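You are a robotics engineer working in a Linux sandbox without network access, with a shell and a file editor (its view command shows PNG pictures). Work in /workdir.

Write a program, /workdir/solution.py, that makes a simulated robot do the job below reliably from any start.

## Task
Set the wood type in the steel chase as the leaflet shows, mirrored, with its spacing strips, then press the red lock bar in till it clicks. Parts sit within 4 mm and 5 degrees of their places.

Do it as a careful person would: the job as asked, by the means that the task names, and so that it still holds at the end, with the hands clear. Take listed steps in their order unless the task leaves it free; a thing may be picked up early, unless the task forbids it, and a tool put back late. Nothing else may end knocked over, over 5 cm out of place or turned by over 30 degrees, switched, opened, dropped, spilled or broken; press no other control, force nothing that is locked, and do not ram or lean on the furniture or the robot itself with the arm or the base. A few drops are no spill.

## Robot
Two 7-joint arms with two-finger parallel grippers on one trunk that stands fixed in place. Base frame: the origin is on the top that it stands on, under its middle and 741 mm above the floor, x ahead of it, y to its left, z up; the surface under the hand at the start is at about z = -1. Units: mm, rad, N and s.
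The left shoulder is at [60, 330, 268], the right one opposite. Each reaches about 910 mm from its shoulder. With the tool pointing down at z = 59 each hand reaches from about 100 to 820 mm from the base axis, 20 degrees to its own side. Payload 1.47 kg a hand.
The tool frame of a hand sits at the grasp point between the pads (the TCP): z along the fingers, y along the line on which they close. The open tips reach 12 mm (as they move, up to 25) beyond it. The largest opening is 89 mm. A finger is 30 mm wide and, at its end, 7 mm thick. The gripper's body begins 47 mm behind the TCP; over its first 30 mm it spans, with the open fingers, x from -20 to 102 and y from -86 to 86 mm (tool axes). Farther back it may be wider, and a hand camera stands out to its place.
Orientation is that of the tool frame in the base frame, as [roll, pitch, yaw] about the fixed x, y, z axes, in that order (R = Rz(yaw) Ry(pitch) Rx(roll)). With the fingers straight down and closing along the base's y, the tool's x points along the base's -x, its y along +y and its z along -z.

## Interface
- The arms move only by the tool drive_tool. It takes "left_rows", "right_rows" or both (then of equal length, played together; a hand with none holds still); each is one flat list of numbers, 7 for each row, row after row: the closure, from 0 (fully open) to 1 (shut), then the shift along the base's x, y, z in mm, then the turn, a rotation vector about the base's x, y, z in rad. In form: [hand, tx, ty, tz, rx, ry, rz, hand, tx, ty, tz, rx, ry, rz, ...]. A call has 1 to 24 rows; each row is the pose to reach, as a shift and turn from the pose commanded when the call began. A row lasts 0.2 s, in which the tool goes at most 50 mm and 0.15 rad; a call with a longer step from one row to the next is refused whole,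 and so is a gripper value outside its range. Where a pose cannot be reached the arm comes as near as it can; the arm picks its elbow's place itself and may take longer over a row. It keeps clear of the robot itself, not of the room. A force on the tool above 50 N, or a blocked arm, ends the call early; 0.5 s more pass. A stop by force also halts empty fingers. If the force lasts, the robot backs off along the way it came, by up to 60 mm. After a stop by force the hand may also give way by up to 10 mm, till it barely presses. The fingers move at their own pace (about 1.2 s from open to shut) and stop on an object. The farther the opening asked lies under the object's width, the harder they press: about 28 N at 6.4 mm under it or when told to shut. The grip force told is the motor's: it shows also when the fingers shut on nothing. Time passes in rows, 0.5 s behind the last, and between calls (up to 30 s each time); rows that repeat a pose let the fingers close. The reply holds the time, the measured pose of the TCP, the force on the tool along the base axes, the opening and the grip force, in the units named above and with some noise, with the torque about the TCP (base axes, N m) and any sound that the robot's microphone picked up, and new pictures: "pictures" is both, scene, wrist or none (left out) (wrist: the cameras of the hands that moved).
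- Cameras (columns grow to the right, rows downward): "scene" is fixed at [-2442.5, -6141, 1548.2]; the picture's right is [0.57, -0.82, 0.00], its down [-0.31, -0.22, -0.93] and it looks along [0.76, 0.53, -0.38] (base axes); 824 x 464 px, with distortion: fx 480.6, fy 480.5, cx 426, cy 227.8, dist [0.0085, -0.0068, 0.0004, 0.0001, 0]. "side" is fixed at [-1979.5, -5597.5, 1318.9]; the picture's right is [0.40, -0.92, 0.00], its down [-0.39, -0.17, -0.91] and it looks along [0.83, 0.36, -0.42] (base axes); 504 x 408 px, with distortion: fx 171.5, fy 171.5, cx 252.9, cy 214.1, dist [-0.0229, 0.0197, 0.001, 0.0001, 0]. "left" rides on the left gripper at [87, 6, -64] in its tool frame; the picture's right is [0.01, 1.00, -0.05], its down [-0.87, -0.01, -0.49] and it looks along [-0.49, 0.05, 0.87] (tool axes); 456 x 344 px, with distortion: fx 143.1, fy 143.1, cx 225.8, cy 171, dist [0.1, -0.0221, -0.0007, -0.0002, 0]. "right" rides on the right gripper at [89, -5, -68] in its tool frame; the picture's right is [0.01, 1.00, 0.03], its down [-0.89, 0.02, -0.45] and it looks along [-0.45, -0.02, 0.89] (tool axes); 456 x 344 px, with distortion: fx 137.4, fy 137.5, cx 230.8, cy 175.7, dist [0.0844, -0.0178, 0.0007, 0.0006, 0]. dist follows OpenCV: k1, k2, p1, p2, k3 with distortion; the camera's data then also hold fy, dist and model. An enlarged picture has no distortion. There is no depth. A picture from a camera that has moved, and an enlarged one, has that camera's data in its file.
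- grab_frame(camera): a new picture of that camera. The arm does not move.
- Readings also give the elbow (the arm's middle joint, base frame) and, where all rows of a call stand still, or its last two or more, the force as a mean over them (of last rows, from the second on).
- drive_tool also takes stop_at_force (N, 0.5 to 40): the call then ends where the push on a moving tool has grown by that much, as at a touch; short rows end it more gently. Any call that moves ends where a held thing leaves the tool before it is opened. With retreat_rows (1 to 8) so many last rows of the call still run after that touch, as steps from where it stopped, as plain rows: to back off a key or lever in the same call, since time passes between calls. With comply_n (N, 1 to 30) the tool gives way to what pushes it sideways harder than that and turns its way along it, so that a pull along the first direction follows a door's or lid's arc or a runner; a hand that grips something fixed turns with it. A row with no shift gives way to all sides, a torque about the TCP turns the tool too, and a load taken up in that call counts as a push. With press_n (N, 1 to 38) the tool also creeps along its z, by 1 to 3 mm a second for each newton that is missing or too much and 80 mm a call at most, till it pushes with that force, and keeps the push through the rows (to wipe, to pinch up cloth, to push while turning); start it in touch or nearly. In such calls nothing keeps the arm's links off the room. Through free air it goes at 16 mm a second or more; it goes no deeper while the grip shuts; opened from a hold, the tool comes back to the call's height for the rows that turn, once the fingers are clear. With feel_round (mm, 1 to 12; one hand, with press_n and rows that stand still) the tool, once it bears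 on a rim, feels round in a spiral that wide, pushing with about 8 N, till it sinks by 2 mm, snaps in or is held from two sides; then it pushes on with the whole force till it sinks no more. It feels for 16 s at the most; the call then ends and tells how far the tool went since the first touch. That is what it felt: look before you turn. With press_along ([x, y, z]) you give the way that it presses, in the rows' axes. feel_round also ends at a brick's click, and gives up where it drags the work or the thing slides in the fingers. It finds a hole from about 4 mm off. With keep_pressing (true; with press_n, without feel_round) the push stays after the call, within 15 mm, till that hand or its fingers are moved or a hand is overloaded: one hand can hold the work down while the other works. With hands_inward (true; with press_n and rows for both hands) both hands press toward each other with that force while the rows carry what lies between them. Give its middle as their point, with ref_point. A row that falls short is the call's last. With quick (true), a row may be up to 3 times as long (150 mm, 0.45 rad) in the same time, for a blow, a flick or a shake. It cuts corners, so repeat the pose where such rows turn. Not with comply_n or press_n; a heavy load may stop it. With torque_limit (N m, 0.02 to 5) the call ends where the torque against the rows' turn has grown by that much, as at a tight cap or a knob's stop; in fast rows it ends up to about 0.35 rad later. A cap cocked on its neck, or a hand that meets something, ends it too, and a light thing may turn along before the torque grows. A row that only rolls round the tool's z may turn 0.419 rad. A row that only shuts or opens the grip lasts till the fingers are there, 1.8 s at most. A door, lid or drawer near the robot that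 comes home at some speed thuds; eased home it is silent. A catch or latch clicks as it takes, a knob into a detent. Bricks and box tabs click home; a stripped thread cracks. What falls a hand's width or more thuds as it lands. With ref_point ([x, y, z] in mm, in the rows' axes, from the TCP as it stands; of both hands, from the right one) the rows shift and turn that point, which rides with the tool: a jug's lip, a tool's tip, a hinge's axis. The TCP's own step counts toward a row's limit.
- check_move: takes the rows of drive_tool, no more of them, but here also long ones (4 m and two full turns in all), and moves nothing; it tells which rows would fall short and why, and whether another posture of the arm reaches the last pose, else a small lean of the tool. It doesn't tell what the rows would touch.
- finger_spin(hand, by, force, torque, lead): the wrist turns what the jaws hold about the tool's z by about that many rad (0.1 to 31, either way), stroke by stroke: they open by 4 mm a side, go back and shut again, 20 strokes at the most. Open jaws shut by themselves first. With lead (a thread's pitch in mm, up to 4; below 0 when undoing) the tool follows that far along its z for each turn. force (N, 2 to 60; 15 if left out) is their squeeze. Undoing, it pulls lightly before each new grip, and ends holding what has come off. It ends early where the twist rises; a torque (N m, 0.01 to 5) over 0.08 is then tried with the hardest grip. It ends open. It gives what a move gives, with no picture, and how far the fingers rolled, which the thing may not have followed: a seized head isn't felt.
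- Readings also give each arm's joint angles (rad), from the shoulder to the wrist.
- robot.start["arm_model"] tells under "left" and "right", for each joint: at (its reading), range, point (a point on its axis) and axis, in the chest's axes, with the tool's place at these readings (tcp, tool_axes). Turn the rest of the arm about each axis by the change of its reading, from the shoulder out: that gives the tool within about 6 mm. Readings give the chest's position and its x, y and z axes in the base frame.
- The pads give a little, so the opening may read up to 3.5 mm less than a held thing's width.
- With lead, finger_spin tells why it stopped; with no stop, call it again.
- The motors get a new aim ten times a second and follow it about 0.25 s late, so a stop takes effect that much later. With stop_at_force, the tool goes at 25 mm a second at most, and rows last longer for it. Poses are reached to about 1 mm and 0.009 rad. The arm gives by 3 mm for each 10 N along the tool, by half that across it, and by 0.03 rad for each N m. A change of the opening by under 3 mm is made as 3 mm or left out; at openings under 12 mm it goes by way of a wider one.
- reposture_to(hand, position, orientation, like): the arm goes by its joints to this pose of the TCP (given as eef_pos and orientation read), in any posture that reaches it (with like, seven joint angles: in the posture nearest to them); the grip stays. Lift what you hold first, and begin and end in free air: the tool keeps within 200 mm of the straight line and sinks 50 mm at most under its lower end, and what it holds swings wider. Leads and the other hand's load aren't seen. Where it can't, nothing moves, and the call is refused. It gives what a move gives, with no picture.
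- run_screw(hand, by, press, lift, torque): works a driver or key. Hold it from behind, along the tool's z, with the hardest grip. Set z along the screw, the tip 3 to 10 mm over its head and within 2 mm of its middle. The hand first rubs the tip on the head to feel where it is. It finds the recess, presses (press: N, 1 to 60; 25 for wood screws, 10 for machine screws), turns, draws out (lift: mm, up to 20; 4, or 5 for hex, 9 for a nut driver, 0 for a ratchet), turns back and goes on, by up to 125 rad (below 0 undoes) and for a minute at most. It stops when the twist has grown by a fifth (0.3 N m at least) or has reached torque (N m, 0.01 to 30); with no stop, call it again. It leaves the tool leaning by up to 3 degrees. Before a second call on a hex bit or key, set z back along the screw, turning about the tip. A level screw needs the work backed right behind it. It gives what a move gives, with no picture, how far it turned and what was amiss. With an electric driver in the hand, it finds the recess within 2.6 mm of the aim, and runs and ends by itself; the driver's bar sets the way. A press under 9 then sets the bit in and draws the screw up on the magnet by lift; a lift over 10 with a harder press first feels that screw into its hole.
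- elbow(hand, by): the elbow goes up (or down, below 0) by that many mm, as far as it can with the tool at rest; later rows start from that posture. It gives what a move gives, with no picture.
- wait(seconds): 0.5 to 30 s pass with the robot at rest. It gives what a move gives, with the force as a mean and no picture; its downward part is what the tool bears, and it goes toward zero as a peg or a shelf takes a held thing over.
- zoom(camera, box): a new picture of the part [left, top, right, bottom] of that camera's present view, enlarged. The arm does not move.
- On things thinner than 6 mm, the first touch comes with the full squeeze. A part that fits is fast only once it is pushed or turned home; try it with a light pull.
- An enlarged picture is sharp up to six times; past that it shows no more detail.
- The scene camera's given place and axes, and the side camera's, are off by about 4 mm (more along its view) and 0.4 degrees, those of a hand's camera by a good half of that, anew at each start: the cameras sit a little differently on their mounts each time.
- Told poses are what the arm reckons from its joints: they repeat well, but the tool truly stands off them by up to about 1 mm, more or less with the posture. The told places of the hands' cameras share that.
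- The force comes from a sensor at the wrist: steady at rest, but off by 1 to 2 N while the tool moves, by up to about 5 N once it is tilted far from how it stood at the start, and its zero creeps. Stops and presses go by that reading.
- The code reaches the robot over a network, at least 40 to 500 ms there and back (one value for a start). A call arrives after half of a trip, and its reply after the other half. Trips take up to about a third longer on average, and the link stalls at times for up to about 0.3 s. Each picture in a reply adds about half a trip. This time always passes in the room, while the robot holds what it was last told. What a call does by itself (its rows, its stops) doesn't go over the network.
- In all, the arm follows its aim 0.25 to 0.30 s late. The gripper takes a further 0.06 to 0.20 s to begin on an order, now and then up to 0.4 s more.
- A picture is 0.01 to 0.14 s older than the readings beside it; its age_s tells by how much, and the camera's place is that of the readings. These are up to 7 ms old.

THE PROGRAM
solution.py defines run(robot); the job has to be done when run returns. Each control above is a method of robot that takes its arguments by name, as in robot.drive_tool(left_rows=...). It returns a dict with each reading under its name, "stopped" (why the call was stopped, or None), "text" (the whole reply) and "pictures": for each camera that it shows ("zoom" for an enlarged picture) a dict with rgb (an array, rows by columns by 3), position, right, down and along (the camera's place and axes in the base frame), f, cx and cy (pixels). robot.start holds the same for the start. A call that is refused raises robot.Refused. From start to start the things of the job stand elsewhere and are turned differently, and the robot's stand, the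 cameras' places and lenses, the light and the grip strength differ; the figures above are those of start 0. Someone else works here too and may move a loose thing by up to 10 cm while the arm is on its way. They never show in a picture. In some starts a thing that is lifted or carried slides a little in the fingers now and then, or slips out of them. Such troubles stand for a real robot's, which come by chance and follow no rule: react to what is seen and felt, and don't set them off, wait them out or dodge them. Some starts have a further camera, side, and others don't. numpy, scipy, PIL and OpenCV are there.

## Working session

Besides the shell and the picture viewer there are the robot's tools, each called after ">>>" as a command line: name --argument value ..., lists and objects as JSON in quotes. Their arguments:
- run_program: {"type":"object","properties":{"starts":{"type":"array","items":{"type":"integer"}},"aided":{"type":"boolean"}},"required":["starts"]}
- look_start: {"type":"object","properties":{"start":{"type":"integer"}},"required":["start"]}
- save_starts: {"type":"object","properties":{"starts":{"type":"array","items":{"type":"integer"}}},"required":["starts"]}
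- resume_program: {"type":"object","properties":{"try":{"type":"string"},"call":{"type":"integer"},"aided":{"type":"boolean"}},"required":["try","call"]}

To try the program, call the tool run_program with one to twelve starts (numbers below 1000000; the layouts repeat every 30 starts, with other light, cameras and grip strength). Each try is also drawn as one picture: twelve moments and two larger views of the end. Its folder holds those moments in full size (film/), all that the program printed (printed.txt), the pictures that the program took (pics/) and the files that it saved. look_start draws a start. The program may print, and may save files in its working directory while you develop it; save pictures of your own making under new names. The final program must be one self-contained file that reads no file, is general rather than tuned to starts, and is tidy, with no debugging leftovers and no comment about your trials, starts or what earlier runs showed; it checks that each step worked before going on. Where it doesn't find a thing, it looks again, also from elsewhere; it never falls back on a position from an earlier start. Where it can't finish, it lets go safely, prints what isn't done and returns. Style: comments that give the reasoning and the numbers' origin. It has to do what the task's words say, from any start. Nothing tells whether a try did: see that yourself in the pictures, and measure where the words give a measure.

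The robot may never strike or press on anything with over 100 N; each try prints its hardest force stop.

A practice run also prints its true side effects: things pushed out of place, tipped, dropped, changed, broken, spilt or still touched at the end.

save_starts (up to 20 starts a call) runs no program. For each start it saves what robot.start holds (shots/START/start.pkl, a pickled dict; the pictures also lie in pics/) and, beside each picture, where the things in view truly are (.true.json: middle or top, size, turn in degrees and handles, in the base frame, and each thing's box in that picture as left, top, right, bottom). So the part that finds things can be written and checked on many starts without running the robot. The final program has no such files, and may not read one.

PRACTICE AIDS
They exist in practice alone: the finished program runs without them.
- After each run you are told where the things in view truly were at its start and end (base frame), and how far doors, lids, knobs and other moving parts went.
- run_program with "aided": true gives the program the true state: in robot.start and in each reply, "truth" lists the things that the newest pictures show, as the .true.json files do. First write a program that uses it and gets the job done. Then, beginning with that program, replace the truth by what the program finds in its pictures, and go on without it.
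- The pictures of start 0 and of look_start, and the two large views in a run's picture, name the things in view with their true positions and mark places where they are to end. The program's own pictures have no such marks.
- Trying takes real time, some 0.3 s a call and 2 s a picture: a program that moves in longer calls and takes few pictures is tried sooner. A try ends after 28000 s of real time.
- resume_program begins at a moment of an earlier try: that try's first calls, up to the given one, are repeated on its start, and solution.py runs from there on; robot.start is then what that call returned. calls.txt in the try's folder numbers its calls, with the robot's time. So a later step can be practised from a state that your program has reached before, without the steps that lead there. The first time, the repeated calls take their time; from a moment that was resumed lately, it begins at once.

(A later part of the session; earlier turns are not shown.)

```bash
cd /workdir && sed -n 420,480p src/60_job.py && cat src/50_bench.py
```

```text
                    return
            except (Trouble, self.robot.Refused) as trouble:
                print(f"Trying again: {trouble}.")
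        raise GiveUp(failure)

    def make_ready(self):
        """Take both hands up and to their sides, find everything, and check the cameras."""
        for arm in self.arms:
            arm.drive(raised(arm.aim, max(ALOFT - arm.aim[2, 3], 0)), step=45)
        for arm in sorted(self.arms, key=lambda arm: -arm.side * arm.aim[1, 3]):
            self.park(arm)
        self.survey()
        if any(thing.where is None for thing in self.things):
            self.survey(300, -np.pi / 2)
        if self.chase.where is None:
            raise Trouble("the chase was not seen")
        for arm in self.arms[::-1]:
            if not arm.calibrated:
                self.calibrate(arm)
        for thing in self.lying():
            thing.where[2, 3] = self.busy.table

    def work(self):
        self.insist(self.make_ready, 5, "the chase could not be found and measured")
        for slot in self.slots[:-1]:
            self.fill(slot)
        self.insist(self.review, 3, "the forme could not be checked")
        self.fill(self.slots[-1])
        self.insist(self.lock, 6, "the lock bar did not click")

    def stand_down(self):
        """Lay down what is held, if need be right where it is, and take the hands clear."""
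        arm = self.holder()
        if arm and self.chase.where is not None:
            with suppress(Trouble, GiveUp):
                self.set_aside(arm)
        if arm and arm.held:
            with suppress(Trouble):
                height = apply(arm.tool @ arm.hold, arm.held.corners())[:, 2].min() - arm.table
                arm.drive(raised(arm.aim, -height), step=DESCENT, stop_at_force=4)
                self.let_go(arm, arm.gap + RELEASE)
        if self.busy:
            with suppress(Trouble):
                self.park(self.busy)


def run(robot):
    job = Job(robot)
    try:
        job.work()
        print("The forme is set, and the lock bar has clicked.")
    except GiveUp as reason:
        undone = [f"set the {slot.name}" for slot in job.slots if slot.offset is None] + ["lock the forme"]
        print(f"Giving up: {reason}. Still to do: {', '.join(undone)}.")
    finally:
        job.stand_down()


# --------------------------------------------------------------------------------------
# The bench: what lies where, and ways for the arms between it all
# --------------------------------------------------------------------------------------

HOVER = 42.0  # a lifted part clears set type (27 high), and falls softly if it slips
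ALOFT = 345.0  # the fingers clear the leaflet (265 high)
TIGHT = 0.2  # the least share of a comfortable distance that still counts as clear
MOST_LEAN = 1.15  # of the tool; farther, and the gripper's body meets the table
# The camera post between the arms: foot, neck, plate and pole.
POST = [drum(pose(), 57, 58), drum(pose(), 38, 90), box(pose(), (-85, -26, 85), (70, 26, 108), 15),
        box(pose(), (-90, -22, 100), (22, 22, 800), 20)]


def way_up(tool, height=HOVER):
    """Two poses by which the tool rises: back along its fingers, then straight up."""
    back = tool @ pose(z=-min(height, 25))
    return back, raised(back, tool[2, 3] + height - back[2, 3])


class Bench:
    def __init__(self, robot):
        self.robot = robot
        self.arms = [Arm(robot, "left"), Arm(robot, "right")]
        self.busy = None  # the arm that is over the table; the other one waits at its side
        self.slots = list(leaflet_steps())
        self.chase = Thing("chase")
        self.parts = [Thing(slot.name) for slot in self.slots]
        self.things = [self.chase, *self.parts, *map(Thing, BYSTANDERS)]

    def lying(self, *but):
        """The things whose place is known and that no hand holds."""
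        return [thing for thing in self.things if thing.where is not None and thing not in but
                and all(arm.held is not thing for arm in self.arms)]

    def filled(self):
        return [slot for slot in self.slots if slot.offset is not None]

    def holder(self):
        return next((arm for arm in self.arms if arm.held), None)

    def solids(self, *but):
        return [solid for thing in self.lying(*but) for solid in thing.solids()]

    def feet(self):
        """The robot's own fixed parts: the post, and each arm's flange, column and plug."""
        solids = list(POST)
        for arm in self.arms:
            foot = pose(*arm.shoulder[:2])
            solids += [drum(foot, 63, 14), drum(foot, 58, 220), box(foot, (-105, -30, 0), (0, 30, 55))]
        return solids

    def room(self, arm, joints, in_hand, but=()):
        """For each posture, the least distance to anything as a share of what is comfortable:
        30 mm from what is tall, 15 from the robot, 8 from low things and 5 from the table."""
        centres, radii = arm.balls(joints, in_hand)
        other = self.arms[arm is self.arms[0]]
        other_centres, other_radii = other.balls(other.joints[None], hand_balls(other.gap)[:7])

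        def between(a, a_radii, b, b_radii):
            return (norm(a[:, :, None] - b[:, None], axis=-1) - a_radii[:, None] - b_radii).min((1, 2))

        shares = [between(centres, radii, other_centres, other_radii) / 30,
                  between(centres[:, 10:], radii[10:], centres[:, :5], radii[:5]) / 15,
                  (centres[..., 2] - radii - arm.table).min(1) / 5]
        # The robot often refuses to bring a hand within 45 mm of the other arm's column.
        obstacles = [(solid, 15) for solid in self.feet()] + [(drum(pose(*other.shoulder[:2]), 62, 360), 45)]
        obstacles += [(solid, 30 if thing.kind.size[2] > 40 else 8)
                      for thing in self.lying(*but) for solid in thing.solids()]
        shares += [(box_distance(centres[:, 5:], solid) - radii[5:]).min(1) / comfort for solid, comfort in obstacles]
        return np.min(shares, 0)

    def room_at(self, arm, tools, gap, but=(), hover=HOVER):
        """For each tool pose, the room on the way down to it: -1 if it is out of reach, and
        less for each mishap at a like pose, so that another one is tried."""
        tools = np.array(tools)
        joints, good = arm.solve([(tool, *way_up(tool, hover)) for tool in tools])
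        good = good.reshape(-1, 3).all(1) & (tools[:, 2, 2] < -np.cos(MOST_LEAN))
        result = np.full(len(tools), -1.0)
        if good.any():
            joints = joints[good.repeat(3)]
            rooms = np.minimum(self.room(arm, joints, hand_balls(gap), but), arm.ease(joints))
            result[good] = rooms.reshape(-1, 3).min(1).clip(None, 1)
        for mishap in arm.mishaps:
            unlike = norm((tools - mishap)[:, :2, 3], axis=1) / 60 + norm(rotvec(inv(mishap) @ tools), axis=1) / 0.5
            result *= np.where(unlike < 1, 0.6, 1)
        return result

    def routes(self, arm, goal):
        """Clear ways to a pose as lists of stations, the best first: straight there, or
        higher, or along another circle round the shoulder, or round a corner near an end."""
        in_hand = hand_balls(arm.gap)
        if arm.held:
            load = arm.held.balls()
            in_hand = np.vstack([in_hand, np.c_[apply(arm.hold, load[:, :3]), load[:, 3]]])
        start, end = arm.polar(arm.aim), arm.polar(goal)
        top = max(start[2], end[2])
        detours = [[np.r_[at[0], radius or at[1], height, at[3:]] for at in (start, end)]
                   for height in np.unique(np.clip([top, top + 50, top + 150, ALOFT], 0, max(top, ALOFT)))
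                   for radius in (None, 250, 330, 450)]
        detours += [[arm.polar(pose(*shift) @ at)] for at in (arm.aim, goal)
                    for shift in (*ring(8, 110), *ring(8, 220))]
        found = []
        for detour in [[], *detours]:
            tools = arm.stations([start, *detour, end])
            joints, good = arm.solve(tools)
            if not good.all():
                continue
            joints = np.vstack([arm.joints, joints])
            # About how far the hand goes for a radian of each joint; check every 15 mm.
            lengths = norm(np.diff(joints, axis=0) * [600, 500, 300, 400, 200, 250, 100], axis=1)
            room = self.room(arm, np.vstack([np.linspace(a, b, int(length / 15) + 2) for a, b, length
                                             in zip(joints, joints[1:], lengths)]), in_hand)
            if room.min() >= min(TIGHT, room[0] - 0.05):
                fall = (max(tool[2, 3] for tool in tools) - top) * bool(arm.held)  # loads are kept low
                found.append((lengths.sum() + 300 * np.maximum(1 - room, 0).sum() + 10 * fall, tools))
                if room.min() >= 1 and not detour:
                    yield found.pop()[1]
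        yield from (tools for _, tools in sorted(found, key=lambda route: route[0]))

    def go(self, arm, goal):
        """Take an arm to a pose. The robot refuses a move that would meet itself; then
        another way is tried."""
        if apply(arm.aim, (0, 0, tip_reach(arm.gap)))[2] < arm.table + 35:  # left low by some trouble
            arm.drive(*way_up(arm.aim), step=8)
        for refusals in range(3):
            tools = next(itertools.islice(self.routes(arm, goal), refusals, None), None)
            if tools is None:
                break
            try:
                for tool in tools:
                    arm.reposture(tool)
                return
            except self.robot.Refused:
                continue
        arm.mishaps += [goal] * 2
        raise Trouble(f"the {arm.name} arm has no clear way")

    def park(self, arm):
        self.go(arm, arm.from_polar(arm.side * 1.9, 380, ALOFT, arm.side * np.pi / 2))

    def travel(self, arm, goal):
        if self.busy not in (arm, None):
            self.park(self.busy)
        self.busy = arm
        self.go(arm, goal)

    # Looking for things.

    def overview(self, arm):
        """The view between the camera's plumb line and the fingers, in two halves."""
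        return Picture([arm.zoom((left, -0.62), (left + 1.1, 0.24)) for left in (-1.05, -0.05)], arm)

    def survey(self, radius=380, spin=np.pi / 2):
        """Look from an arc round each shoulder; that covers all that the arms can reach."""
        pictures = []
        for arm in self.arms:
            for bearing in np.linspace(1.9, -1.1, 7):
                tool = arm.from_polar(arm.side * bearing, radius, ALOFT, arm.side * spin)
                try:
                    self.travel(arm, tool)
                except Trouble:
                    continue
                pictures.append(self.overview(arm))
        self.recognise(pictures)

    def hover_near(self, arm, place, height, spin):
        """Go to the clear pose at this height that is nearest to being above a place."""
        bearing, radius = arm.polar(pose(*place[:2, 3], height) @ DOWN)[:2]
        tools = [arm.from_polar(bearing + turn, np.clip(radius + out, 240, 660), arm.table + height, spin)
                 for turn in np.linspace(-0.45, 0.45, 7) for out in range(-160, 81, 40)]
        costs = [apart(tool, place) - 300 * room
                 for tool, room in zip(tools, self.room_at(arm, tools, arm.gap, hover=0))]
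        self.travel(arm, tools[np.argmin(costs)])

    def viewer(self, place):
        """The arm that is best placed to look at a place; changing arms takes time."""
        return self.holder() or min(self.arms, key=lambda arm: abs(apart(place, pose(*arm.shoulder)) - 430)
                                    + 200 * (arm is not self.busy))

    def look_round(self, place):
        """Views of a place from three sides; from lower down if a held part could fall."""
        arm, pictures = self.viewer(place), []
        for spin in sorted((-2.1, 0, 2.1), reverse=bool(arm.polar(arm.aim)[3] > 0)):
            with suppress(Trouble):
                self.hover_near(arm, place, 110 if arm.held else 170, spin)
                pictures.append(self.overview(arm))
        if not pictures:
            raise Trouble("no hand could get a view")
        return pictures

    def recognise(self, pictures):
        """Find the missing things in pictures, and those that are plainly no longer where
        they lay. The chase's band and the lock bar pass for a strip as well, so they claim
        their places first; else the best evidence does."""
        for thing in self.lying(self.chase, *(slot.part for slot in self.filled())):
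            fits = [Fit([picture], thing.kind.outline, thing.where, blockers=self.blockers(thing), glare=True)
                    for picture in pictures]
            if thing.kind.size[2] < 40 and max(f.seen for f in fits) > 0.8 and max(f.score for f in fits) < 0.3:
                thing.where = None
        missing = [thing for thing in self.things if thing.where is None]
        level = np.mean([picture.arm.table for picture in pictures])
        found = [(name != "chase", name != "lock bar", -evidence, name, where)
                 for name in sorted({thing.name for thing in missing})
                 for evidence, where in sightings(pictures, KINDS[name], level) if evidence > 0.5]
        for *_, name, where in sorted(found, key=lambda entry: entry[:3]):
            thing = next((thing for thing in missing if thing.name == name and thing.where is None), None)
            if thing and all(apart(where @ thing.kind.key_middle, other.where @ other.kind.key_middle) > 19
                             for other in self.lying() if other is not self.chase or thing.kind.size[0] > 100):
                self.put(thing, where)

    def put(self, thing, where):
        """Note a thing's pose; what is set in the chase goes with it."""
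        thing.where = where
        if thing is self.chase:
            for slot in self.filled():
                slot.part.where = where @ slot.seat @ slot.offset

    def in_chase(self, thing, where):
        return thing in self.parts and all(np.abs(inv(self.chase.where) @ where)[:2, 3] < (90, 75))

    def settled(self, thing, where, within=4.5):
        """A pose that is nearly flat on the table or on the bed, put exactly there."""
        if thing.name.endswith("strip") and lean_of(where) > 2:  # either face may be up
            where = where @ pose(z=thing.kind.size[2], rx=np.pi)
        level = self.chase.where[2, 3] + BED if self.in_chase(thing, where) else self.busy.table
        stand, size = min(thing.kind.stands(), key=lambda face: lean_of(where @ face[0]))
        flat = pose(*apply(where @ stand, UP * size / 2)[:2], level, rz=yaw_of(where @ stand)) @ inv(stand)
        return flat if np.abs(apply(where - flat, thing.corners())[:, 2]).max() < within else where

    def outline_of(self, thing, where):
        """What shows well of a thing. The bed mirrors the sides of type and its neighbours
        are wood too, so there its face counts alone. What is set helps to place the chase."""
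        if thing is self.chase:
            return np.concatenate([thing.kind.outline] + [moved(slot.part.kind.first, slot.seat @ slot.offset)
                                                          for slot in self.filled() if slot.name != "brown strip"])
        flat_type = thing.name in TYPE and lean_of(where) < 0.2
        return thing.kind.first if flat_type and self.in_chase(thing, where) else thing.kind.outline

    def measure(self, pictures, thing, guesses, spread=(5, 5, 0.7, 0.003, 0.003, 0.1), reaches=(5, 3, 1.5, 1)):
        """The best fit of a thing in close pictures; spread is along the table's axes. If type
        has shifted, the chase fits better without it."""
        def fitted(outline, guess):
            along_own_axes = np.sqrt(np.reshape(spread, (2, 3)) ** 2 @ guess[:3, :3] ** 2).ravel()
            return Fit(pictures, outline, guess, along_own_axes, reaches, self.blockers(thing), glare=True)

        fit = max((fitted(self.outline_of(thing, guess), guess) for guess in guesses), key=lambda fit: fit.evidence)
        if thing is self.chase and self.filled() and fit.score <= 0.7:
            bare = max((fitted(thing.kind.outline, guess) for guess in guesses), key=lambda fit: fit.evidence)
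            return max(fit, bare, key=lambda fit: fit.score)
        return fit

    def inspect(self, thing, place):
        """Look for a thing round a place; a part may lie any way up, and on other things.
        True if it is found in the middle of the views."""
        def fitted(guesses):
            fits = [self.measure(pictures, thing, [at], (5, 5, 5, 0.1, 0.1, 0.1), (4, 2.5, 1.5, 1)) for at in guesses]
            return sorted((fit for fit in fits if thing is self.chase
                           or min(box_distance((fit.where @ kind.middle)[:3, 3], solid) for solid in solids) > 3),
                          key=lambda fit: -fit.evidence)

        pictures = self.look_round(place)
        kind, table, solids = thing.kind, self.busy.table, [solid for solid in self.solids(thing) if solid[1][2] < 40]
        guesses = [pose(*place[:2, 3], table, rz=yaw_of(place)), place]
        for height in (0,) if thing is self.chase else (2, 14, 26):
            guesses += sum(likely_places(pictures, kind, table + height, 4), [])
        if thing is not self.chase:
            guesses = likely_poses(pictures, kind, guesses, guesses[0], solids)
            guesses += [self.settled(thing, guess, 15) for guess in guesses]
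        fits = fitted(guesses)
        # A body fits about as well after half a turn, and may cling to the wrong one of two edges.
        turns = [pose(0, 0, 10.5, *angle * axis) @ pose(z=-10.5) for axis in np.eye(3) for angle in (-0.2, 0.2, np.pi)]
        for _ in range(2 if fits and thing.name in TYPE else 0):
            fits = sorted(fits + fitted(fits[0].where @ turns), key=lambda fit: -fit.evidence)
        thing.where = None
        if fits and fits[0].score > 0.6 and fits[0].evidence > 30:
            self.put(thing, self.settled(thing, fits[0].where))
        central = thing.where is not None and apart(thing.where, place) < 70
        self.recognise(pictures)
        return central

    def search(self, thing, near):
        """Look for a lost thing round a place, in widening rings, and all over the table."""
        def round_about(shifts):
            return [partial(self.inspect, thing, pose(*shift) @ near) for shift in shifts]

        thing.where = None
        for look in (*round_about([(0, 0)]), self.survey, *round_about(ring(5, 90)),
                     partial(self.survey, 300, -np.pi / 2), *round_about(ring(10, 190))):
            with suppress(Trouble):
                if not look() and thing.where is not None:
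                    self.inspect(thing, thing.where)
            if thing.where is not None:
                return
        raise GiveUp(f"the {thing.name} is nowhere to be seen")

    def blockers(self, thing):
        """What may hide a thing's outline: nothing flat, but the chase's walls its own band."""
        solids = self.feet() + self.solids(thing is not self.chase and thing)
        for arm in self.arms:
            if arm.held not in (None, thing):
                arm.held.where = arm.tool @ arm.hold
                solids += arm.held.solids()
        return [solid for solid in solids if solid[1][2] > BED]

    def sight(self, arm, thing):
        """Measure a thing from where the hand is. If it doesn't show there, it is searched
        for, and the step has to begin again."""
        kind, last = thing.kind, self.settled(thing, thing.where)
        self.put(thing, last)
        outline = self.outline_of(thing, last)
        picture = arm.look_at(apply(last, outline["point"] + 14 * outline["faces"][:, 0]))
        fit = self.measure([picture], thing, [last], reaches=(2.5, 1.5, 1))
        if (fit.score < 0.9 or fit.weakest < 0.7) and lean_of(last) < 0.2:
            places = sum(likely_places([picture], kind, last[2, 3], 3), [last])
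            near = (max(15, kind.size[0] / 2), 15)  # a strip that has moved lengthwise still half fits
            wider = self.measure([picture], thing, [at for at in places if all(np.abs(inv(last) @ at)[:2, 3] < near)])
            if wider.evidence > fit.evidence + 8:
                fit = wider
        if fit.score > 0.7 and (fit.seen > 0.5 or outline is not kind.first):  # strokes look alike
            turns = round(yaw_of(inv(fit.where) @ last) / kind.period)
            self.put(thing, fit.where @ pose(rz=turns * kind.period))
        elif not thing.is_confirmed():
            self.search_again(thing)

    def search_again(self, thing):
        """Search for a thing that one view didn't show. If it is there after all, that view
        was at fault, and the next like it is not to hold the work up."""
        last = thing.where
        self.search(thing, last)
        thing.confirmed = apart(thing.where, last) < 3
        raise Trouble(f"the {thing.name} had to be looked for")

    def sight_held(self, arm):
        """Measure how a part sits in the fingers; it can slide and swivel between the pads.
        True if it shows there; of a strip, the end has to show as well as the sides."""
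        part, pads = arm.held, arm.tool @ pose(z=tip_reach(arm.gap) - 5)
        hold = inv(pads) @ arm.tool @ arm.hold
        picture = arm.look_at(apply(pads @ hold, part.corners(10)))
        outline, fits = moved(part.kind.outline, hold), []
        for swivel in np.array([0, -1, 1, -2, 2]) * 14 / part.kind.size.max():
            fits.append(Fit([picture], outline, pads @ pose(ry=swivel), (4, 2, 3, 0.01, 0.1, 0.02),
                            (5, 3, 1.5, 1), glare=True))
            if fits[-1].score > 0.9:
                break
        fit = max(fits, key=lambda fit: fit.evidence)
        if part.name in TYPE and fit.seen < 0.5:  # a side alone fits many poses, so a slide has to be plain
            firm = Fit([picture], outline, pads, (1, 1, 1, 0.01, 0.02, 0.01), (2, 1.5, 1), glare=True)
            fit = firm if firm.evidence > fit.evidence - 25 else fit
        if fit.score > 0.6:
            arm.hold = inv(arm.tool) @ fit.where @ hold
        return fit.score > 0.6 and (fit.weakest > 0.3 or not part.name.endswith("strip"))

    def fit_mount(self, pictures, level, doubt):
        """The pose of the chase, within doubt of a level, and the error of the camera's mount
        with which all pictures agree about it."""
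        guess = pose(*self.chase.where[:2, 3], level, rz=yaw_of(self.chase.where))

        def chase_as_told(x):
            return [picture.camera @ inv(picture.camera @ pose(*x[6:])) @ guess @ pose(*x[:6]) for picture in pictures]

        spread = (5, 5, doubt, 0, 0, 0.05, 2.5, 2.5, 4, 0.004, 0.004, 0.004)
        x, edges = adjust(pictures, self.chase.kind.outline, chase_as_told, spread, (14, 10, 6, 4, 3, 2))
        near = [np.sum(np.abs(e.misses(where)) < 1.2) / max(e.counts.sum(), 1) for e, where in zip(edges, chase_as_told(x))]
        if sorted(near)[1] < 0.5:  # one view may be lost to glare
            self.chase.where = None
            raise Trouble("the views of the chase don't agree")
        return guess @ pose(*x[:6]), pose(*x[6:])

    def calibrate(self, arm):
        """A camera sits a few mm off its told place. Find by how much, from views of the
        chase from all round and from the height of its bed, which the fingers feel."""
        def view():
            outline = self.chase.kind.outline
            return arm.look_at(apply(self.chase.where, outline["point"] + 20 * outline["faces"][:, 0]))

        arm.set_gap(0)
        pictures = []
        for spin, height in ((2.3, 150), (0.8, 70), (-0.8, 150), (-2.3, 70)):
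            self.hover_near(arm, self.chase.where @ pose(y=-35), height, arm.side * spin)
            pictures.append(view())
        self.chase.where = self.fit_mount(pictures, arm.table, 5)[0]

        tools = [self.chase.where @ pose(x, y, BED + 10 + tip_reach(0), rz=turn) @ DOWN
                 for x in (0, -55, 55) for y in (0, -40, 40) for turn in np.arange(4) * np.pi / 2]
        tool = tools[np.argmax(self.room_at(arm, tools, 0, [self.chase]))]
        self.travel(arm, raised(tool, HOVER))
        pictures.append(view())
        touched = (arm.drive(tool, step=DESCENT, stop_at_force=5)["stopped"]
                   or arm.drive(raised(tool, -20), step=FEELING, stop_at_force=3)["stopped"])
        arm.read(self.robot.wait(seconds=0.5))
        table = arm.tool[2, 3] - tip_reach(0) - BED
        arm.drive(raised(tool, HOVER))
        if not touched or abs(table - self.chase.where[2, 3]) > 8:
            raise Trouble("the chase's bed was not felt where it was seen")
        self.chase.where, arm.mount_error = self.fit_mount(pictures, table, 0.01)
        arm.calibrated = True
        for other in self.arms:
            if other is arm or not other.calibrated:
                other.table = table
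```

```bash
cd /workdir && cat src/40_arm.py; cat dev/build.sh dev/spy.py dev/drops.py
```

```text
# --------------------------------------------------------------------------------------
# The arms
# --------------------------------------------------------------------------------------

# From robot.start["arm_model"] with all readings turned back to zero: the joints turn
# about z, y, z, y, z, y, z, and these are the steps from each joint to the next.
LINKS = np.array([[0, 0, 0], [0, 0, 0], [52.5, 0, 293], [-77.5, 0, 342.5], [0, 0, 0],
                  [-76, 0, 97], [0, 0, 149.8]])
JOINT_MARGIN = np.array([0.3, 0.3, 0.3, 0.04, 0.3, 0.3, 0.13])  # at a limit the elbow drops
JOINT_COMFORT = np.array([0.4, 0.2, 0.4, 0.15, 0.4, 0.15, 0.5])  # to spare for corrections
FULL_GAP = 89.0
PAD_HALF = 15.0
GIVE = 0.3  # mm that the arm gives along the tool for each N
# Steps per row of 0.2 s. A stop comes 0.3 s late, so speed sets how hard a touch is.
DESCENT = 2.4  # where nothing should be in the way
FEELING = 0.5  # where a touch is expected


def tip_reach(gap):
    """How far the fingertips stand beyond the TCP: they swing on 55 mm links, from
    12 mm when open to 25 mm."""
    return np.sqrt(55.0 ** 2 - (gap / 2 - 9.0) ** 2) - 30.0


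def hand_boxes(tool, gap):
    """Pads, finger backs, knuckles and body (measured with the other hand's camera)."""
    tip, y = tip_reach(gap), gap / 2
    solids = [box(tool, (-27, -52, -160), (27, 52, -42))]
    for s in (-1, 1):
        solids += [box(tool, (-16, s * (y - 0.5), tip - 42), (16, s * (y + 7), tip + 1)),
                   box(tool, (-10, s * y, tip - 42), (10, s * (y + 13), tip - 6)),
                   box(tool, (-15, s * (y - 8), -50), (15, s * (y + 25), tip - 38)),
                   box(tool, (-9, s * y, -70), (9, s * (y + 48), tip - 50))]
    return solids


def hand_balls(gap):
    """The hand as balls (x, y, z, radius) in the tool frame, for keeping it clear."""
    tip, y = tip_reach(gap), gap / 2
    balls = [(91, 0, -87, 24), (55, 0, -115, 15), (-42, 0, -96, 22), (-42, 0, -117, 22),
             (0, 0, -165, 40), (0, 0, -210, 40), (0, 0, -255, 42)]
    for s in (-1, 1):
        balls += [(0, s * 25, -72, 32), (0, s * 14, -120, 38), (0, s * (y + 34), tip - 74, 15),
                  (0, s * (y + 20), tip - 58, 12), (0, s * (y + 7), tip - 44, 12)]
        balls += [(x, s * (y + 3), tip - z, 3.2) for x in (-12, -4, 4, 12) for z in (3.2, 18, 34)]
        balls += [(x, s * (y + 9), tip - z, 3.2) for x in (-6, 6) for z in (10, 22)]
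    return np.array(balls, float)


class Arm:
    """One arm: its readings, kinematics, camera and plain moves."""

    def __init__(self, robot, name):
        self.robot, self.name = robot, name
        start = robot.start
        model = start["arm_model"][name]
        self.shoulder = np.add(model["point"][0], start["chest position"])
        self.side = np.sign(self.shoulder[1])
        self.sense = np.ones(7)  # one arm counts its z joints the other way round
        self.sense[::2] = np.sign(model["axis"][0][2])
        self.low = np.array(model["range"])[:, 0] + JOINT_MARGIN
        self.high = np.array(model["range"])[:, 1] - JOINT_MARGIN
        self.low[[3, 5]] = 0.7, 0.2  # the elbow is straight at 0.4 rad and the wrist at 0
        self.held = None  # the part in the fingers
        self.hold = None  # its pose in the tool frame
        self.clicked = False  # whether a catch was heard while this arm worked
        self.mishaps = []  # tool poses that were refused or met something
        self.read(start)
        self.aim = self.tool  # the commanded pose, from which drive_tool's rows count
        self.closure = 0.0
        self.lens = start["pictures"][name]
        self.mount = inv(self.tool) @ camera_pose(self.lens)
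        self.mount_error, self.calibrated = np.eye(4), False
        self.table = 0.0  # the table's height as this arm reckons it

    def read(self, reply):
        self.tool = pose(*reply[self.name + "_eef_pos"])
        self.tool[:3, :3] = Rotation.from_euler("xyz", reply[self.name + "_orientation"]).as_matrix()
        self.joints = np.array(reply[self.name + "_joint angles"]) * self.sense
        self.gap = reply[self.name + "_finger_gap"]
        self.squeeze = reply[self.name + "_finger_force"]
        self.force = np.array(reply[self.name + "_ft_force"])
        self.clicked |= any(sound in str(reply.get("heard")) for sound in ("snap", "click"))
        if self.held and (self.gap < FULL_GAP * (1 - self.closure) + 3 or "left the tool" in str(reply["stopped"])):
            part, self.held, self.aim = self.held, None, self.tool
            part.where = None
            raise Trouble(f"the {part.name} slipped out of the fingers")
        return reply

    # Kinematics, for many postures at once.

    def chain(self, joints):
        """The tool poses, and the origins and axes of the seven links."""
        turn, origin = np.eye(3), np.tile(self.shoulder, (len(joints), 1))
        origins, turns = [], []
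        for i, link in enumerate(LINKS):
            turn = turn @ Rotation.from_rotvec(joints[:, [i]] * np.eye(3)[2 - i % 2]).as_matrix()
            origins.append(origin)
            turns.append(turn)
            origin = origin + turn @ link
        tools = np.tile(np.eye(4), (len(joints), 1, 1))
        tools[:, :3, :3], tools[:, :3, 3] = turn * [-1, -1, 1], origin
        return tools, origins, turns

    def solve(self, tools):
        """Elbow-up postures for tool poses, and which of the poses they reach."""
        tools = np.array(tools).reshape(-1, 4, 4)
        wrist = tools[:, :3, 3] - tools[:, :3, 2] * LINKS[5:, 2].sum() - self.shoulder
        joints = np.tile([0, 0.1, 0, 2.2, 0, 0.85, 0], (len(tools), 1))
        joints[:, 0] = np.arctan2(wrist[:, 1], wrist[:, 0])
        joints[:, 6] = wrap(joints[:, 0] - np.arctan2(tools[:, 1, 0], tools[:, 0, 0]))
        free = np.array([1, 1, 0, 1, 1, 1, 1])  # the third joint at zero keeps the elbow up
        for _ in range(16):
            now, origins, turns = self.chain(joints)
            miss = np.hstack([(tools - now)[:, :3, 3] / 300, rotvec(tools @ inv(now))])
            if np.abs(miss).max() < 1e-4:
                break
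            axes = [turns[i][:, :, 2 - i % 2] for i in range(7)]
            jacobian = free * np.stack([np.hstack([np.cross(a, now[:, :3, 3] - o) / 300, a])
                                        for a, o in zip(axes, origins)], 2)
            across = jacobian.transpose(0, 2, 1)
            step = (across @ np.linalg.solve(jacobian @ across + 1e-5 * np.eye(6), miss[..., None]))[..., 0]
            joints += step / np.maximum(1, np.abs(step).max(1, keepdims=True) / 0.4)
        joints[:, 6] = wrap(joints[:, 6])
        return joints, (np.abs(miss).max(1) < 1e-3) & (self.ease(joints) > 0)

    def ease(self, joints):
        """How far postures are from the nearest joint limit, as a share of what is comfortable."""
        return (np.minimum(joints - self.low, self.high - joints) / JOINT_COMFORT).min(1)

    def balls(self, joints, in_hand):
        """The arm in these postures, with balls that ride on the tool, as centres and radii.
        The first five are the shoulder and upper arm, the next five the forearm."""
        tools, origins, turns = self.chain(joints)
        links = [(0, 0, 0, 0, 55), (0, 0, -80, 0, 52), (1, 0, -80, 70, 48), (1, 0, -40, 140, 55),
                 (2, 10, 0, 210, 55), (3, 0, 0, 0, 85), (3, -50, 0, 90, 80), (3, -77, 0, 180, 50),
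                 (3, -77, 0, 260, 60), (4, 0, 0, 0, 65)]
        centres = np.stack([origins[i] + turns[i] @ at for i, *at, _ in links], 1)
        riders = in_hand[:, :3] @ tools[:, :3, :3].transpose(0, 2, 1) + tools[:, None, :3, 3]
        return np.hstack([centres, riders]), np.r_[[link[-1] for link in links], in_hand[:, 3]]

    def polar(self, tool):
        """A pose as (bearing, radius, height, spin, lean about two axes) round the shoulder.
        Straight lines in these numbers go round the arm's own foot and never take the
        last joint through its stop."""
        x, y = tool[:2, 3] - self.shoulder[:2]
        bearing = np.arctan2(y, x)
        local = pose(rz=-bearing) @ tool
        axis = np.cross([0, 0, -1], local[:3, 2])
        lean = axis / (norm(axis) + 1e-12) * lean_of(local @ DOWN)
        spin = yaw_of(pose(0, 0, 0, *-lean) @ local)
        last_joint = self.solve(tool)[0][0, 6]
        spin = wrap(spin + last_joint) - last_joint
        return np.array([bearing, np.hypot(x, y), tool[2, 3], spin, lean[0], lean[1]])

    def from_polar(self, bearing, radius, height, spin=0.0, lean_x=0.0, lean_y=0.0):
        return (pose(*self.shoulder[:2], rz=bearing) @ pose(radius, 0, height, lean_x, lean_y)
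                @ pose(rz=spin) @ DOWN)

    def stations(self, corners):
        """Poses along straight lines between polar poses, so close together that a move by
        the joints from one to the next keeps near those lines."""
        tools = []
        for a, b in zip(corners, corners[1:]):
            change = np.abs(b - a) / [1.1, 170, 200, 7, 0.5, 0.5]
            count = int(np.ceil(change.max() - 0.02))
            tools += [self.from_polar(*(a + (b - a) * (i + 1) / count)) for i in range(count)]
        return [*tools[:-1], self.from_polar(*corners[-1])]

    # Moves.

    def drive(self, *goals, step=25.0, **options):
        """Go through poses in straight lines, step mm to a row. Returns the last reply;
        after a stop the remaining rows are left out."""
        tools, last = [], self.aim
        for goal in goals:
            shift, turn = goal[:3, 3] - last[:3, 3], rotvec(goal @ inv(last))
            count = int(max(norm(shift) / step, norm(turn) / min(0.14, step / 80))) + 1
            for share in np.arange(1, count + 1) / count:
                tools.append(pose(0, 0, 0, *turn * share) @ last)
                tools[-1][:3, 3] = last[:3, 3] + shift * share
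            last = goal
        while tools:
            rows = []
            for tool in tools[:24]:
                turn = rotvec(tool @ inv(self.aim))
                if norm(turn) > 2.9:  # a rotation vector flips over at half a turn
                    break
                rows.append([self.closure, *(tool[:3, 3] - self.aim[:3, 3]), *turn])
            reply = self.read(self.robot.drive_tool(**{self.name + "_rows": np.ravel(rows).tolist()}, **options))
            self.aim, tools = tools[len(rows) - 1], tools[len(rows):]
            miss = inv(self.aim) @ self.tool
            if reply["stopped"]:
                self.aim = self.tool
                break
            if "press_n" in options:
                self.aim = raised(self.tool, -GIVE * self.force[2])
            elif norm(miss[:3, 3]) > 8 + GIVE * norm(self.force) or norm(rotvec(miss)) > 0.05:
                self.mishaps += [self.aim] * 4
                self.aim = self.tool
                raise Trouble(f"the {self.name} arm fell short of a pose")
        return reply

    def reposture(self, tool):
        """Go by the joints to a pose, in the elbow-up posture; long rows let the elbow drift."""
        joints = self.solve(tool)[0][0]
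        reply = self.read(self.robot.reposture_to(
            hand=self.name, position=tool[:3, 3].tolist(), like=(joints * self.sense).tolist(),
            orientation=Rotation.from_matrix(tool[:3, :3]).as_euler("xyz").tolist()))
        self.aim = self.tool if reply["stopped"] else tool
        if reply["stopped"]:
            raise Trouble(f"the {self.name} arm was stopped: {reply['stopped']}")

    def set_gap(self, gap):
        closure = float(np.clip(1 - gap / FULL_GAP, 0, 1))
        if abs(closure - self.closure) > 0.01:
            self.closure = closure
            self.drive(self.aim, self.aim)

    def zoom(self, low, high):
        """An enlarged picture of the view between two corners, given as x / z and y / z in
        the camera's axes."""
        lens = self.lens
        height, width = lens["rgb"].shape[:2]
        corners = np.clip([low, high], -1.7, 1.7)
        square = np.minimum((corners ** 2).sum(1, keepdims=True), 3)
        corners = corners * (1 + lens["dist"][0] * square + lens["dist"][1] * square ** 2)
        corners = corners * lens["f"] + [lens["cx"], lens["cy"]]
        size = np.array([width, height])
        half = np.clip((corners[1] - corners[0]) / 2, size / 12, size / 2)  # sharp up to six times
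        middle = np.clip(corners.mean(0), half, size - half)
        reply = self.robot.zoom(camera=self.name, box=np.r_[middle - half, middle + half].tolist())
        return reply["pictures"]["zoom"]

    def look_at(self, points):
        """An enlarged picture that holds these points."""
        seen = apply(inv(self.tool @ self.mount), points)
        seen = seen[:, :2] / np.maximum(seen[:, 2:], 10)
        return Picture([self.zoom(seen.min(0), seen.max(0))], self)

#!/bin/bash
# build.sh [extra files...] : concatenates src/*.py and extras into solution.py
cd /workdir && cat src/*.py "$@" > solution.py && python -m py_compile solution.py && rm -rf __pycache__ && wc -l solution.py


# ---------------- development wrapper: logs every call and fit, never feeds truth to the job
import pickle, time, traceback, sys
np.set_printoptions(suppress=True, precision=2, linewidth=220)
LOGF = open('log.txt', 'w'); TRUTH = {}; STATE = dict(n=0, t=0, job=None, depth=0); KEEP = []
def log(*a):
    print(f"[{STATE['n']:3d} {STATE['t']:5.0f}]" + ' ' * STATE['depth'], *a, file=LOGF, flush=True)
def kname(t):
    n = t['name']
    if 'letter' in n: return n[-1].upper()
    for k, v in (('star', 'star'), ('green', 'green strip'), ('brown', 'brown strip'), ('lock', 'lock bar'), ('chase', 'chase'), ('leaflet', 'leaflet'), ('tin', 'tin'), ('proof', 'proof pad')):
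        if k in n: return v
def six(m): return f"{m[:3, 3]} {np.round(rotvec(m) * 1000)}"
class Spy:
    def __init__(s, r): s.r = r; s.start = r.start; s.Refused = r.Refused
    def __getattr__(s, n):
        def f(**k):
            STATE['n'] += 1
            try: rep = getattr(s.r, n)(**k)
            except s.r.Refused as e:
                log('  REFUSED', n, np.array(k.get('position', [])), e); raise
            STATE['t'] = rep.get('t', STATE['t'])
            if rep.get('truth') and n == 'zoom': TRUTH['now'] = rep['truth']
            if n != 'zoom':
                h = k.get('hand') or ('left' if 'left_rows' in k else 'right' if 'right_rows' in k else STATE['job'].busy.name)
                extra = ' '.join(f'{a}: {b}' for a, b in rep.items() if not a.startswith(('left', 'right', 'chest', 'head')) and a not in ('t', 'text', 'pictures', 'truth', 'stops so far') and b)
                if 'stopped' in extra: extra = rep['stopped'].split(';')[0] + ' '.join(f' {a}: {b}' for a, b in rep.items() if 'sound' in a or 'heard' in a)
                for junk in ('stopped: ', ' (left hand)', ' (right hand)', ' on the tool changed by as much as was asked'): extra = extra.replace(junk, '')
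                log('  .', n[:5], h[0], len(k.get(h + '_rows', [])) // 7, np.array(rep[h + '_eef_pos']), 'F', np.array(rep[h + '_ft_force']), 'gap', rep[h + '_finger_gap'], extra or '')
            return rep
        return f
def wrap_method(cls, name, after=None):
    old = getattr(cls, name)
    def new(self, *a, **k):
        if not after: log(name, *[getattr(x, 'name', '') for x in a]); STATE['depth'] += 1
        t0 = time.process_time()
        try: r = old(self, *a, **k)
        except (Trouble, GiveUp) as e:
            log('TROUBLE', name, e); raise
        finally:
            if not after: STATE['depth'] -= 1
        if after: after(self, r, *a)
        return r
    setattr(cls, name, new)
FITS = []
_fit = Fit.__init__
HELD = [0]
_look = Arm.look_at
def _look_new(self, p): HELD[0] = 0; return _look(self, p)
Arm.look_at = _look_new
def _fit_new(self, *a, **k): _fit(self, *a, **k); FITS.append(self); HELD[0] += 1; del FITS[:-60]
Fit.__init__ = _fit_new
def vs_truth(name, where):
    L = [t for t in TRUTH.get('now', []) if kname(t) == name]
    if not L: return ''
    c = apply(where, [0, 0, KINDS[name].size[2] / 2]); t = min(L, key=lambda t: norm(c - t['centre'])); f = 2 * np.pi / KINDS[name].period
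    return f"err {c - t['centre']} {np.degrees(wrap((yaw_of(where) - np.radians(t['yaw']) - np.pi / 2 * (name == 'green strip')) * f) / f):.1f}deg tilt {t['tilt']}"
def fit_text(where):
    f = min(FITS, key=lambda f: np.abs(f.where - where)[:3, 3].max()); return f"score {f.score:.2f} weak {f.weakest:.2f} seen {f.seen:.2f}"
def after_sight(self, r, arm, thing, *a):
    slot = next((s for s in self.slots if s.part is thing), None)
    log('sight', arm.name[0], thing.name, six(thing.where), fit_text(thing.where), vs_truth(thing.name, thing.where),
        'MISFIT ' + str(np.array(self.misfit(slot)) * [1, 1, 1, 57.3, 57.3]) if slot and apart(thing.where, self.chase.where) < 110 else '')
def after_held(self, r, arm):
    log('held', arm.held.name, 'tips', apply(inv(arm.hold), [0, 0, tip_reach(arm.gap)]), 'axis', inv(arm.hold)[:2, 2] * 1000, f'yaw {inv(arm.hold)[1, 0] * 1000:.0f}', fit_text(max(FITS[-HELD[0]:], key=lambda f: f.evidence).where), vs_truth(arm.held.name, arm.tool @ arm.hold))
def after_inspect(self, r, thing, place):
    f = max([g for g in LASTM if thing.where is None or norm(((g.where - thing.where) @ thing.kind.middle)[:3, 3]) < 6] or LASTM, key=lambda g: g.evidence)
    log('inspected', thing.name, r, six(thing.where) if thing.where is not None else 'NONE', f'lean {lean_of(f.where):.2f} score {f.score:.2f} ev {f.evidence} seen {f.seen:.2f}', vs_truth(thing.name, f.where))
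LASTM = []
wrap_method(Bench, 'measure', lambda s, r, *a: LASTM.append(r))
wrap_method(Bench, 'inspect', after_inspect)
wrap_method(Job, 'review', lambda s, r: log('REVIEWED', *[f'{x.name[0]}{s.misfit(x)[0]:+.1f}{s.misfit(x)[1]:+.1f}' for x in s.filled()]))
wrap_method(Bench, 'sight', after_sight); wrap_method(Bench, 'sight_held', after_held)
wrap_method(Bench, 'calibrate', lambda s, r, arm: log('CAL', arm.name, 'table', round(arm.table, 2), six(arm.mount_error)))
wrap_method(Bench, 'recognise', lambda s, r, *a: log('recognised; missing', [t.name for t in s.things if t.where is None]))
wrap_method(Job, 'choose_grip', lambda s, r, *a: log('grip', r[0].name, 'tilt', round(lean_of(r[1].tool @ DOWN), 2), 'width', r[1].width, 'gap', r[1].gap, np.array(r[1].tips)))
_round = Bench.look_round
def _round_new(self, place):
    pics = _round(self, place); LASTM.clear()
    pickle.dump(dict(place=place, n=STATE['n'], arm=self.busy.name, count=len(pics), table=self.busy.table, error=self.busy.mount_error, gap=self.busy.gap, truth=TRUTH.get('now'),
                     wheres=[t.where if t is not self.busy.held else None for t in self.things], slots=[(self.things.index(x.part) if x.part else None, x.offset) for x in self.slots]), open(f"round{STATE['n']}.pkl", 'wb'))
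    return pics
Bench.look_round = _round_new
for n in ('search', 'survey', 'park', 'inspect'): wrap_method(Bench, n)
for n in ('pick', 'set_in', 'set_aside', 'push_home', 'lock', 'review', 'stand_down'): wrap_method(Job, n)
_init = Job.__init__
def _init_new(self, robot): pickle.dump({k: ({c: p for c, p in v.items() if c in ('left', 'right')} if k == 'pictures' else v) for k, v in robot.start.items()}, open('start.pkl', 'wb')); STATE['job'] = self; _init(self, robot)
Job.__init__ = _init_new
_run = run
_print = print
def print(*a, **k):
    if 'file' in k: return _print(*a, **k)
    if str(a[0]).startswith('Trying'): log('PRINT', *a); RETRY.append(a[0][14:].replace('the ', '').replace(' out of fingers', '').replace('had to be looked for', 'sought'))
    else: _print(*[str(x)[:70] if 'Giving' in str(x) else x for x in a])
RETRY = []
def run(robot):
    t0 = time.time()
    try: _run(Spy(robot))
    except Exception: log(traceback.format_exc()); print('CRASH', traceback.format_exc()[-300:])
    log('real', round(time.time() - t0), 'cpu', round(time.process_time()))
    print('R:', *[f'{k}x{len(list(g))}'.replace('x1', '') for k, g in itertools.groupby(RETRY)][:14])
    print('set', sum(s.offset is not None for s in STATE['job'].slots), 'real', round(time.time() - t0), 'cpu', round(time.process_time()))


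# stress test: parts are dropped on purpose
_set_in = Job.set_in; DROPPED = set(); RNG = [None]
def _drop(self, arm, slot):
    if RNG[0] is None: RNG[0] = np.random.default_rng(int(abs(self.chase.where[0, 3]) + SALT))
    rng = RNG[0]
    if id(slot) in DROPPED or rng.random() > 0.45:
        DROPPED.add(id(slot)); return _set_in(self, arm, slot)
    DROPPED.add(id(slot)); part = arm.held
    for _ in range(30):
        mode = rng.choice(['table', 'forme', 'onto'], p=[.4, .4, .2]); turn = pose(rz=rng.uniform(-3.1, 3.1))
        if mode == 'table':
            P = self.free_places(part); s = rng.choice([-1, 1])
            at = raised(P[rng.integers(min(len(P), 400))], 55) @ (pose(ry=s * 1.0) if part.name in TYPE else pose(rx=s * 1.1))
        elif mode == 'forme': at = self.chase.where @ pose(rng.uniform(-100, 100), rng.uniform(-80, 85), HOVER + 4) @ turn
        else:
            L = [t for t in self.lying() if t.name in TYPE and not self.in_chase(t, t.where)]
            at = pose(*rng.normal(size=2) * 15, HOVER) @ L[rng.integers(len(L))].where @ turn
        if self.room_at(arm, [at @ inv(arm.hold)], arm.gap + 10, hover=0)[0] > .8: break
    else: return _set_in(self, arm, slot)
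    self.travel(arm, at @ inv(arm.hold))
    arm.held = part.where = None; arm.set_gap(arm.gap + 12); log('DROP', part.name, mode, six(at))
    arm.drive(arm.aim @ pose(z=-25))
    raise Trouble(f"DROP {part.name[:5]}")
Job.set_in = _drop
SALT = 1
```

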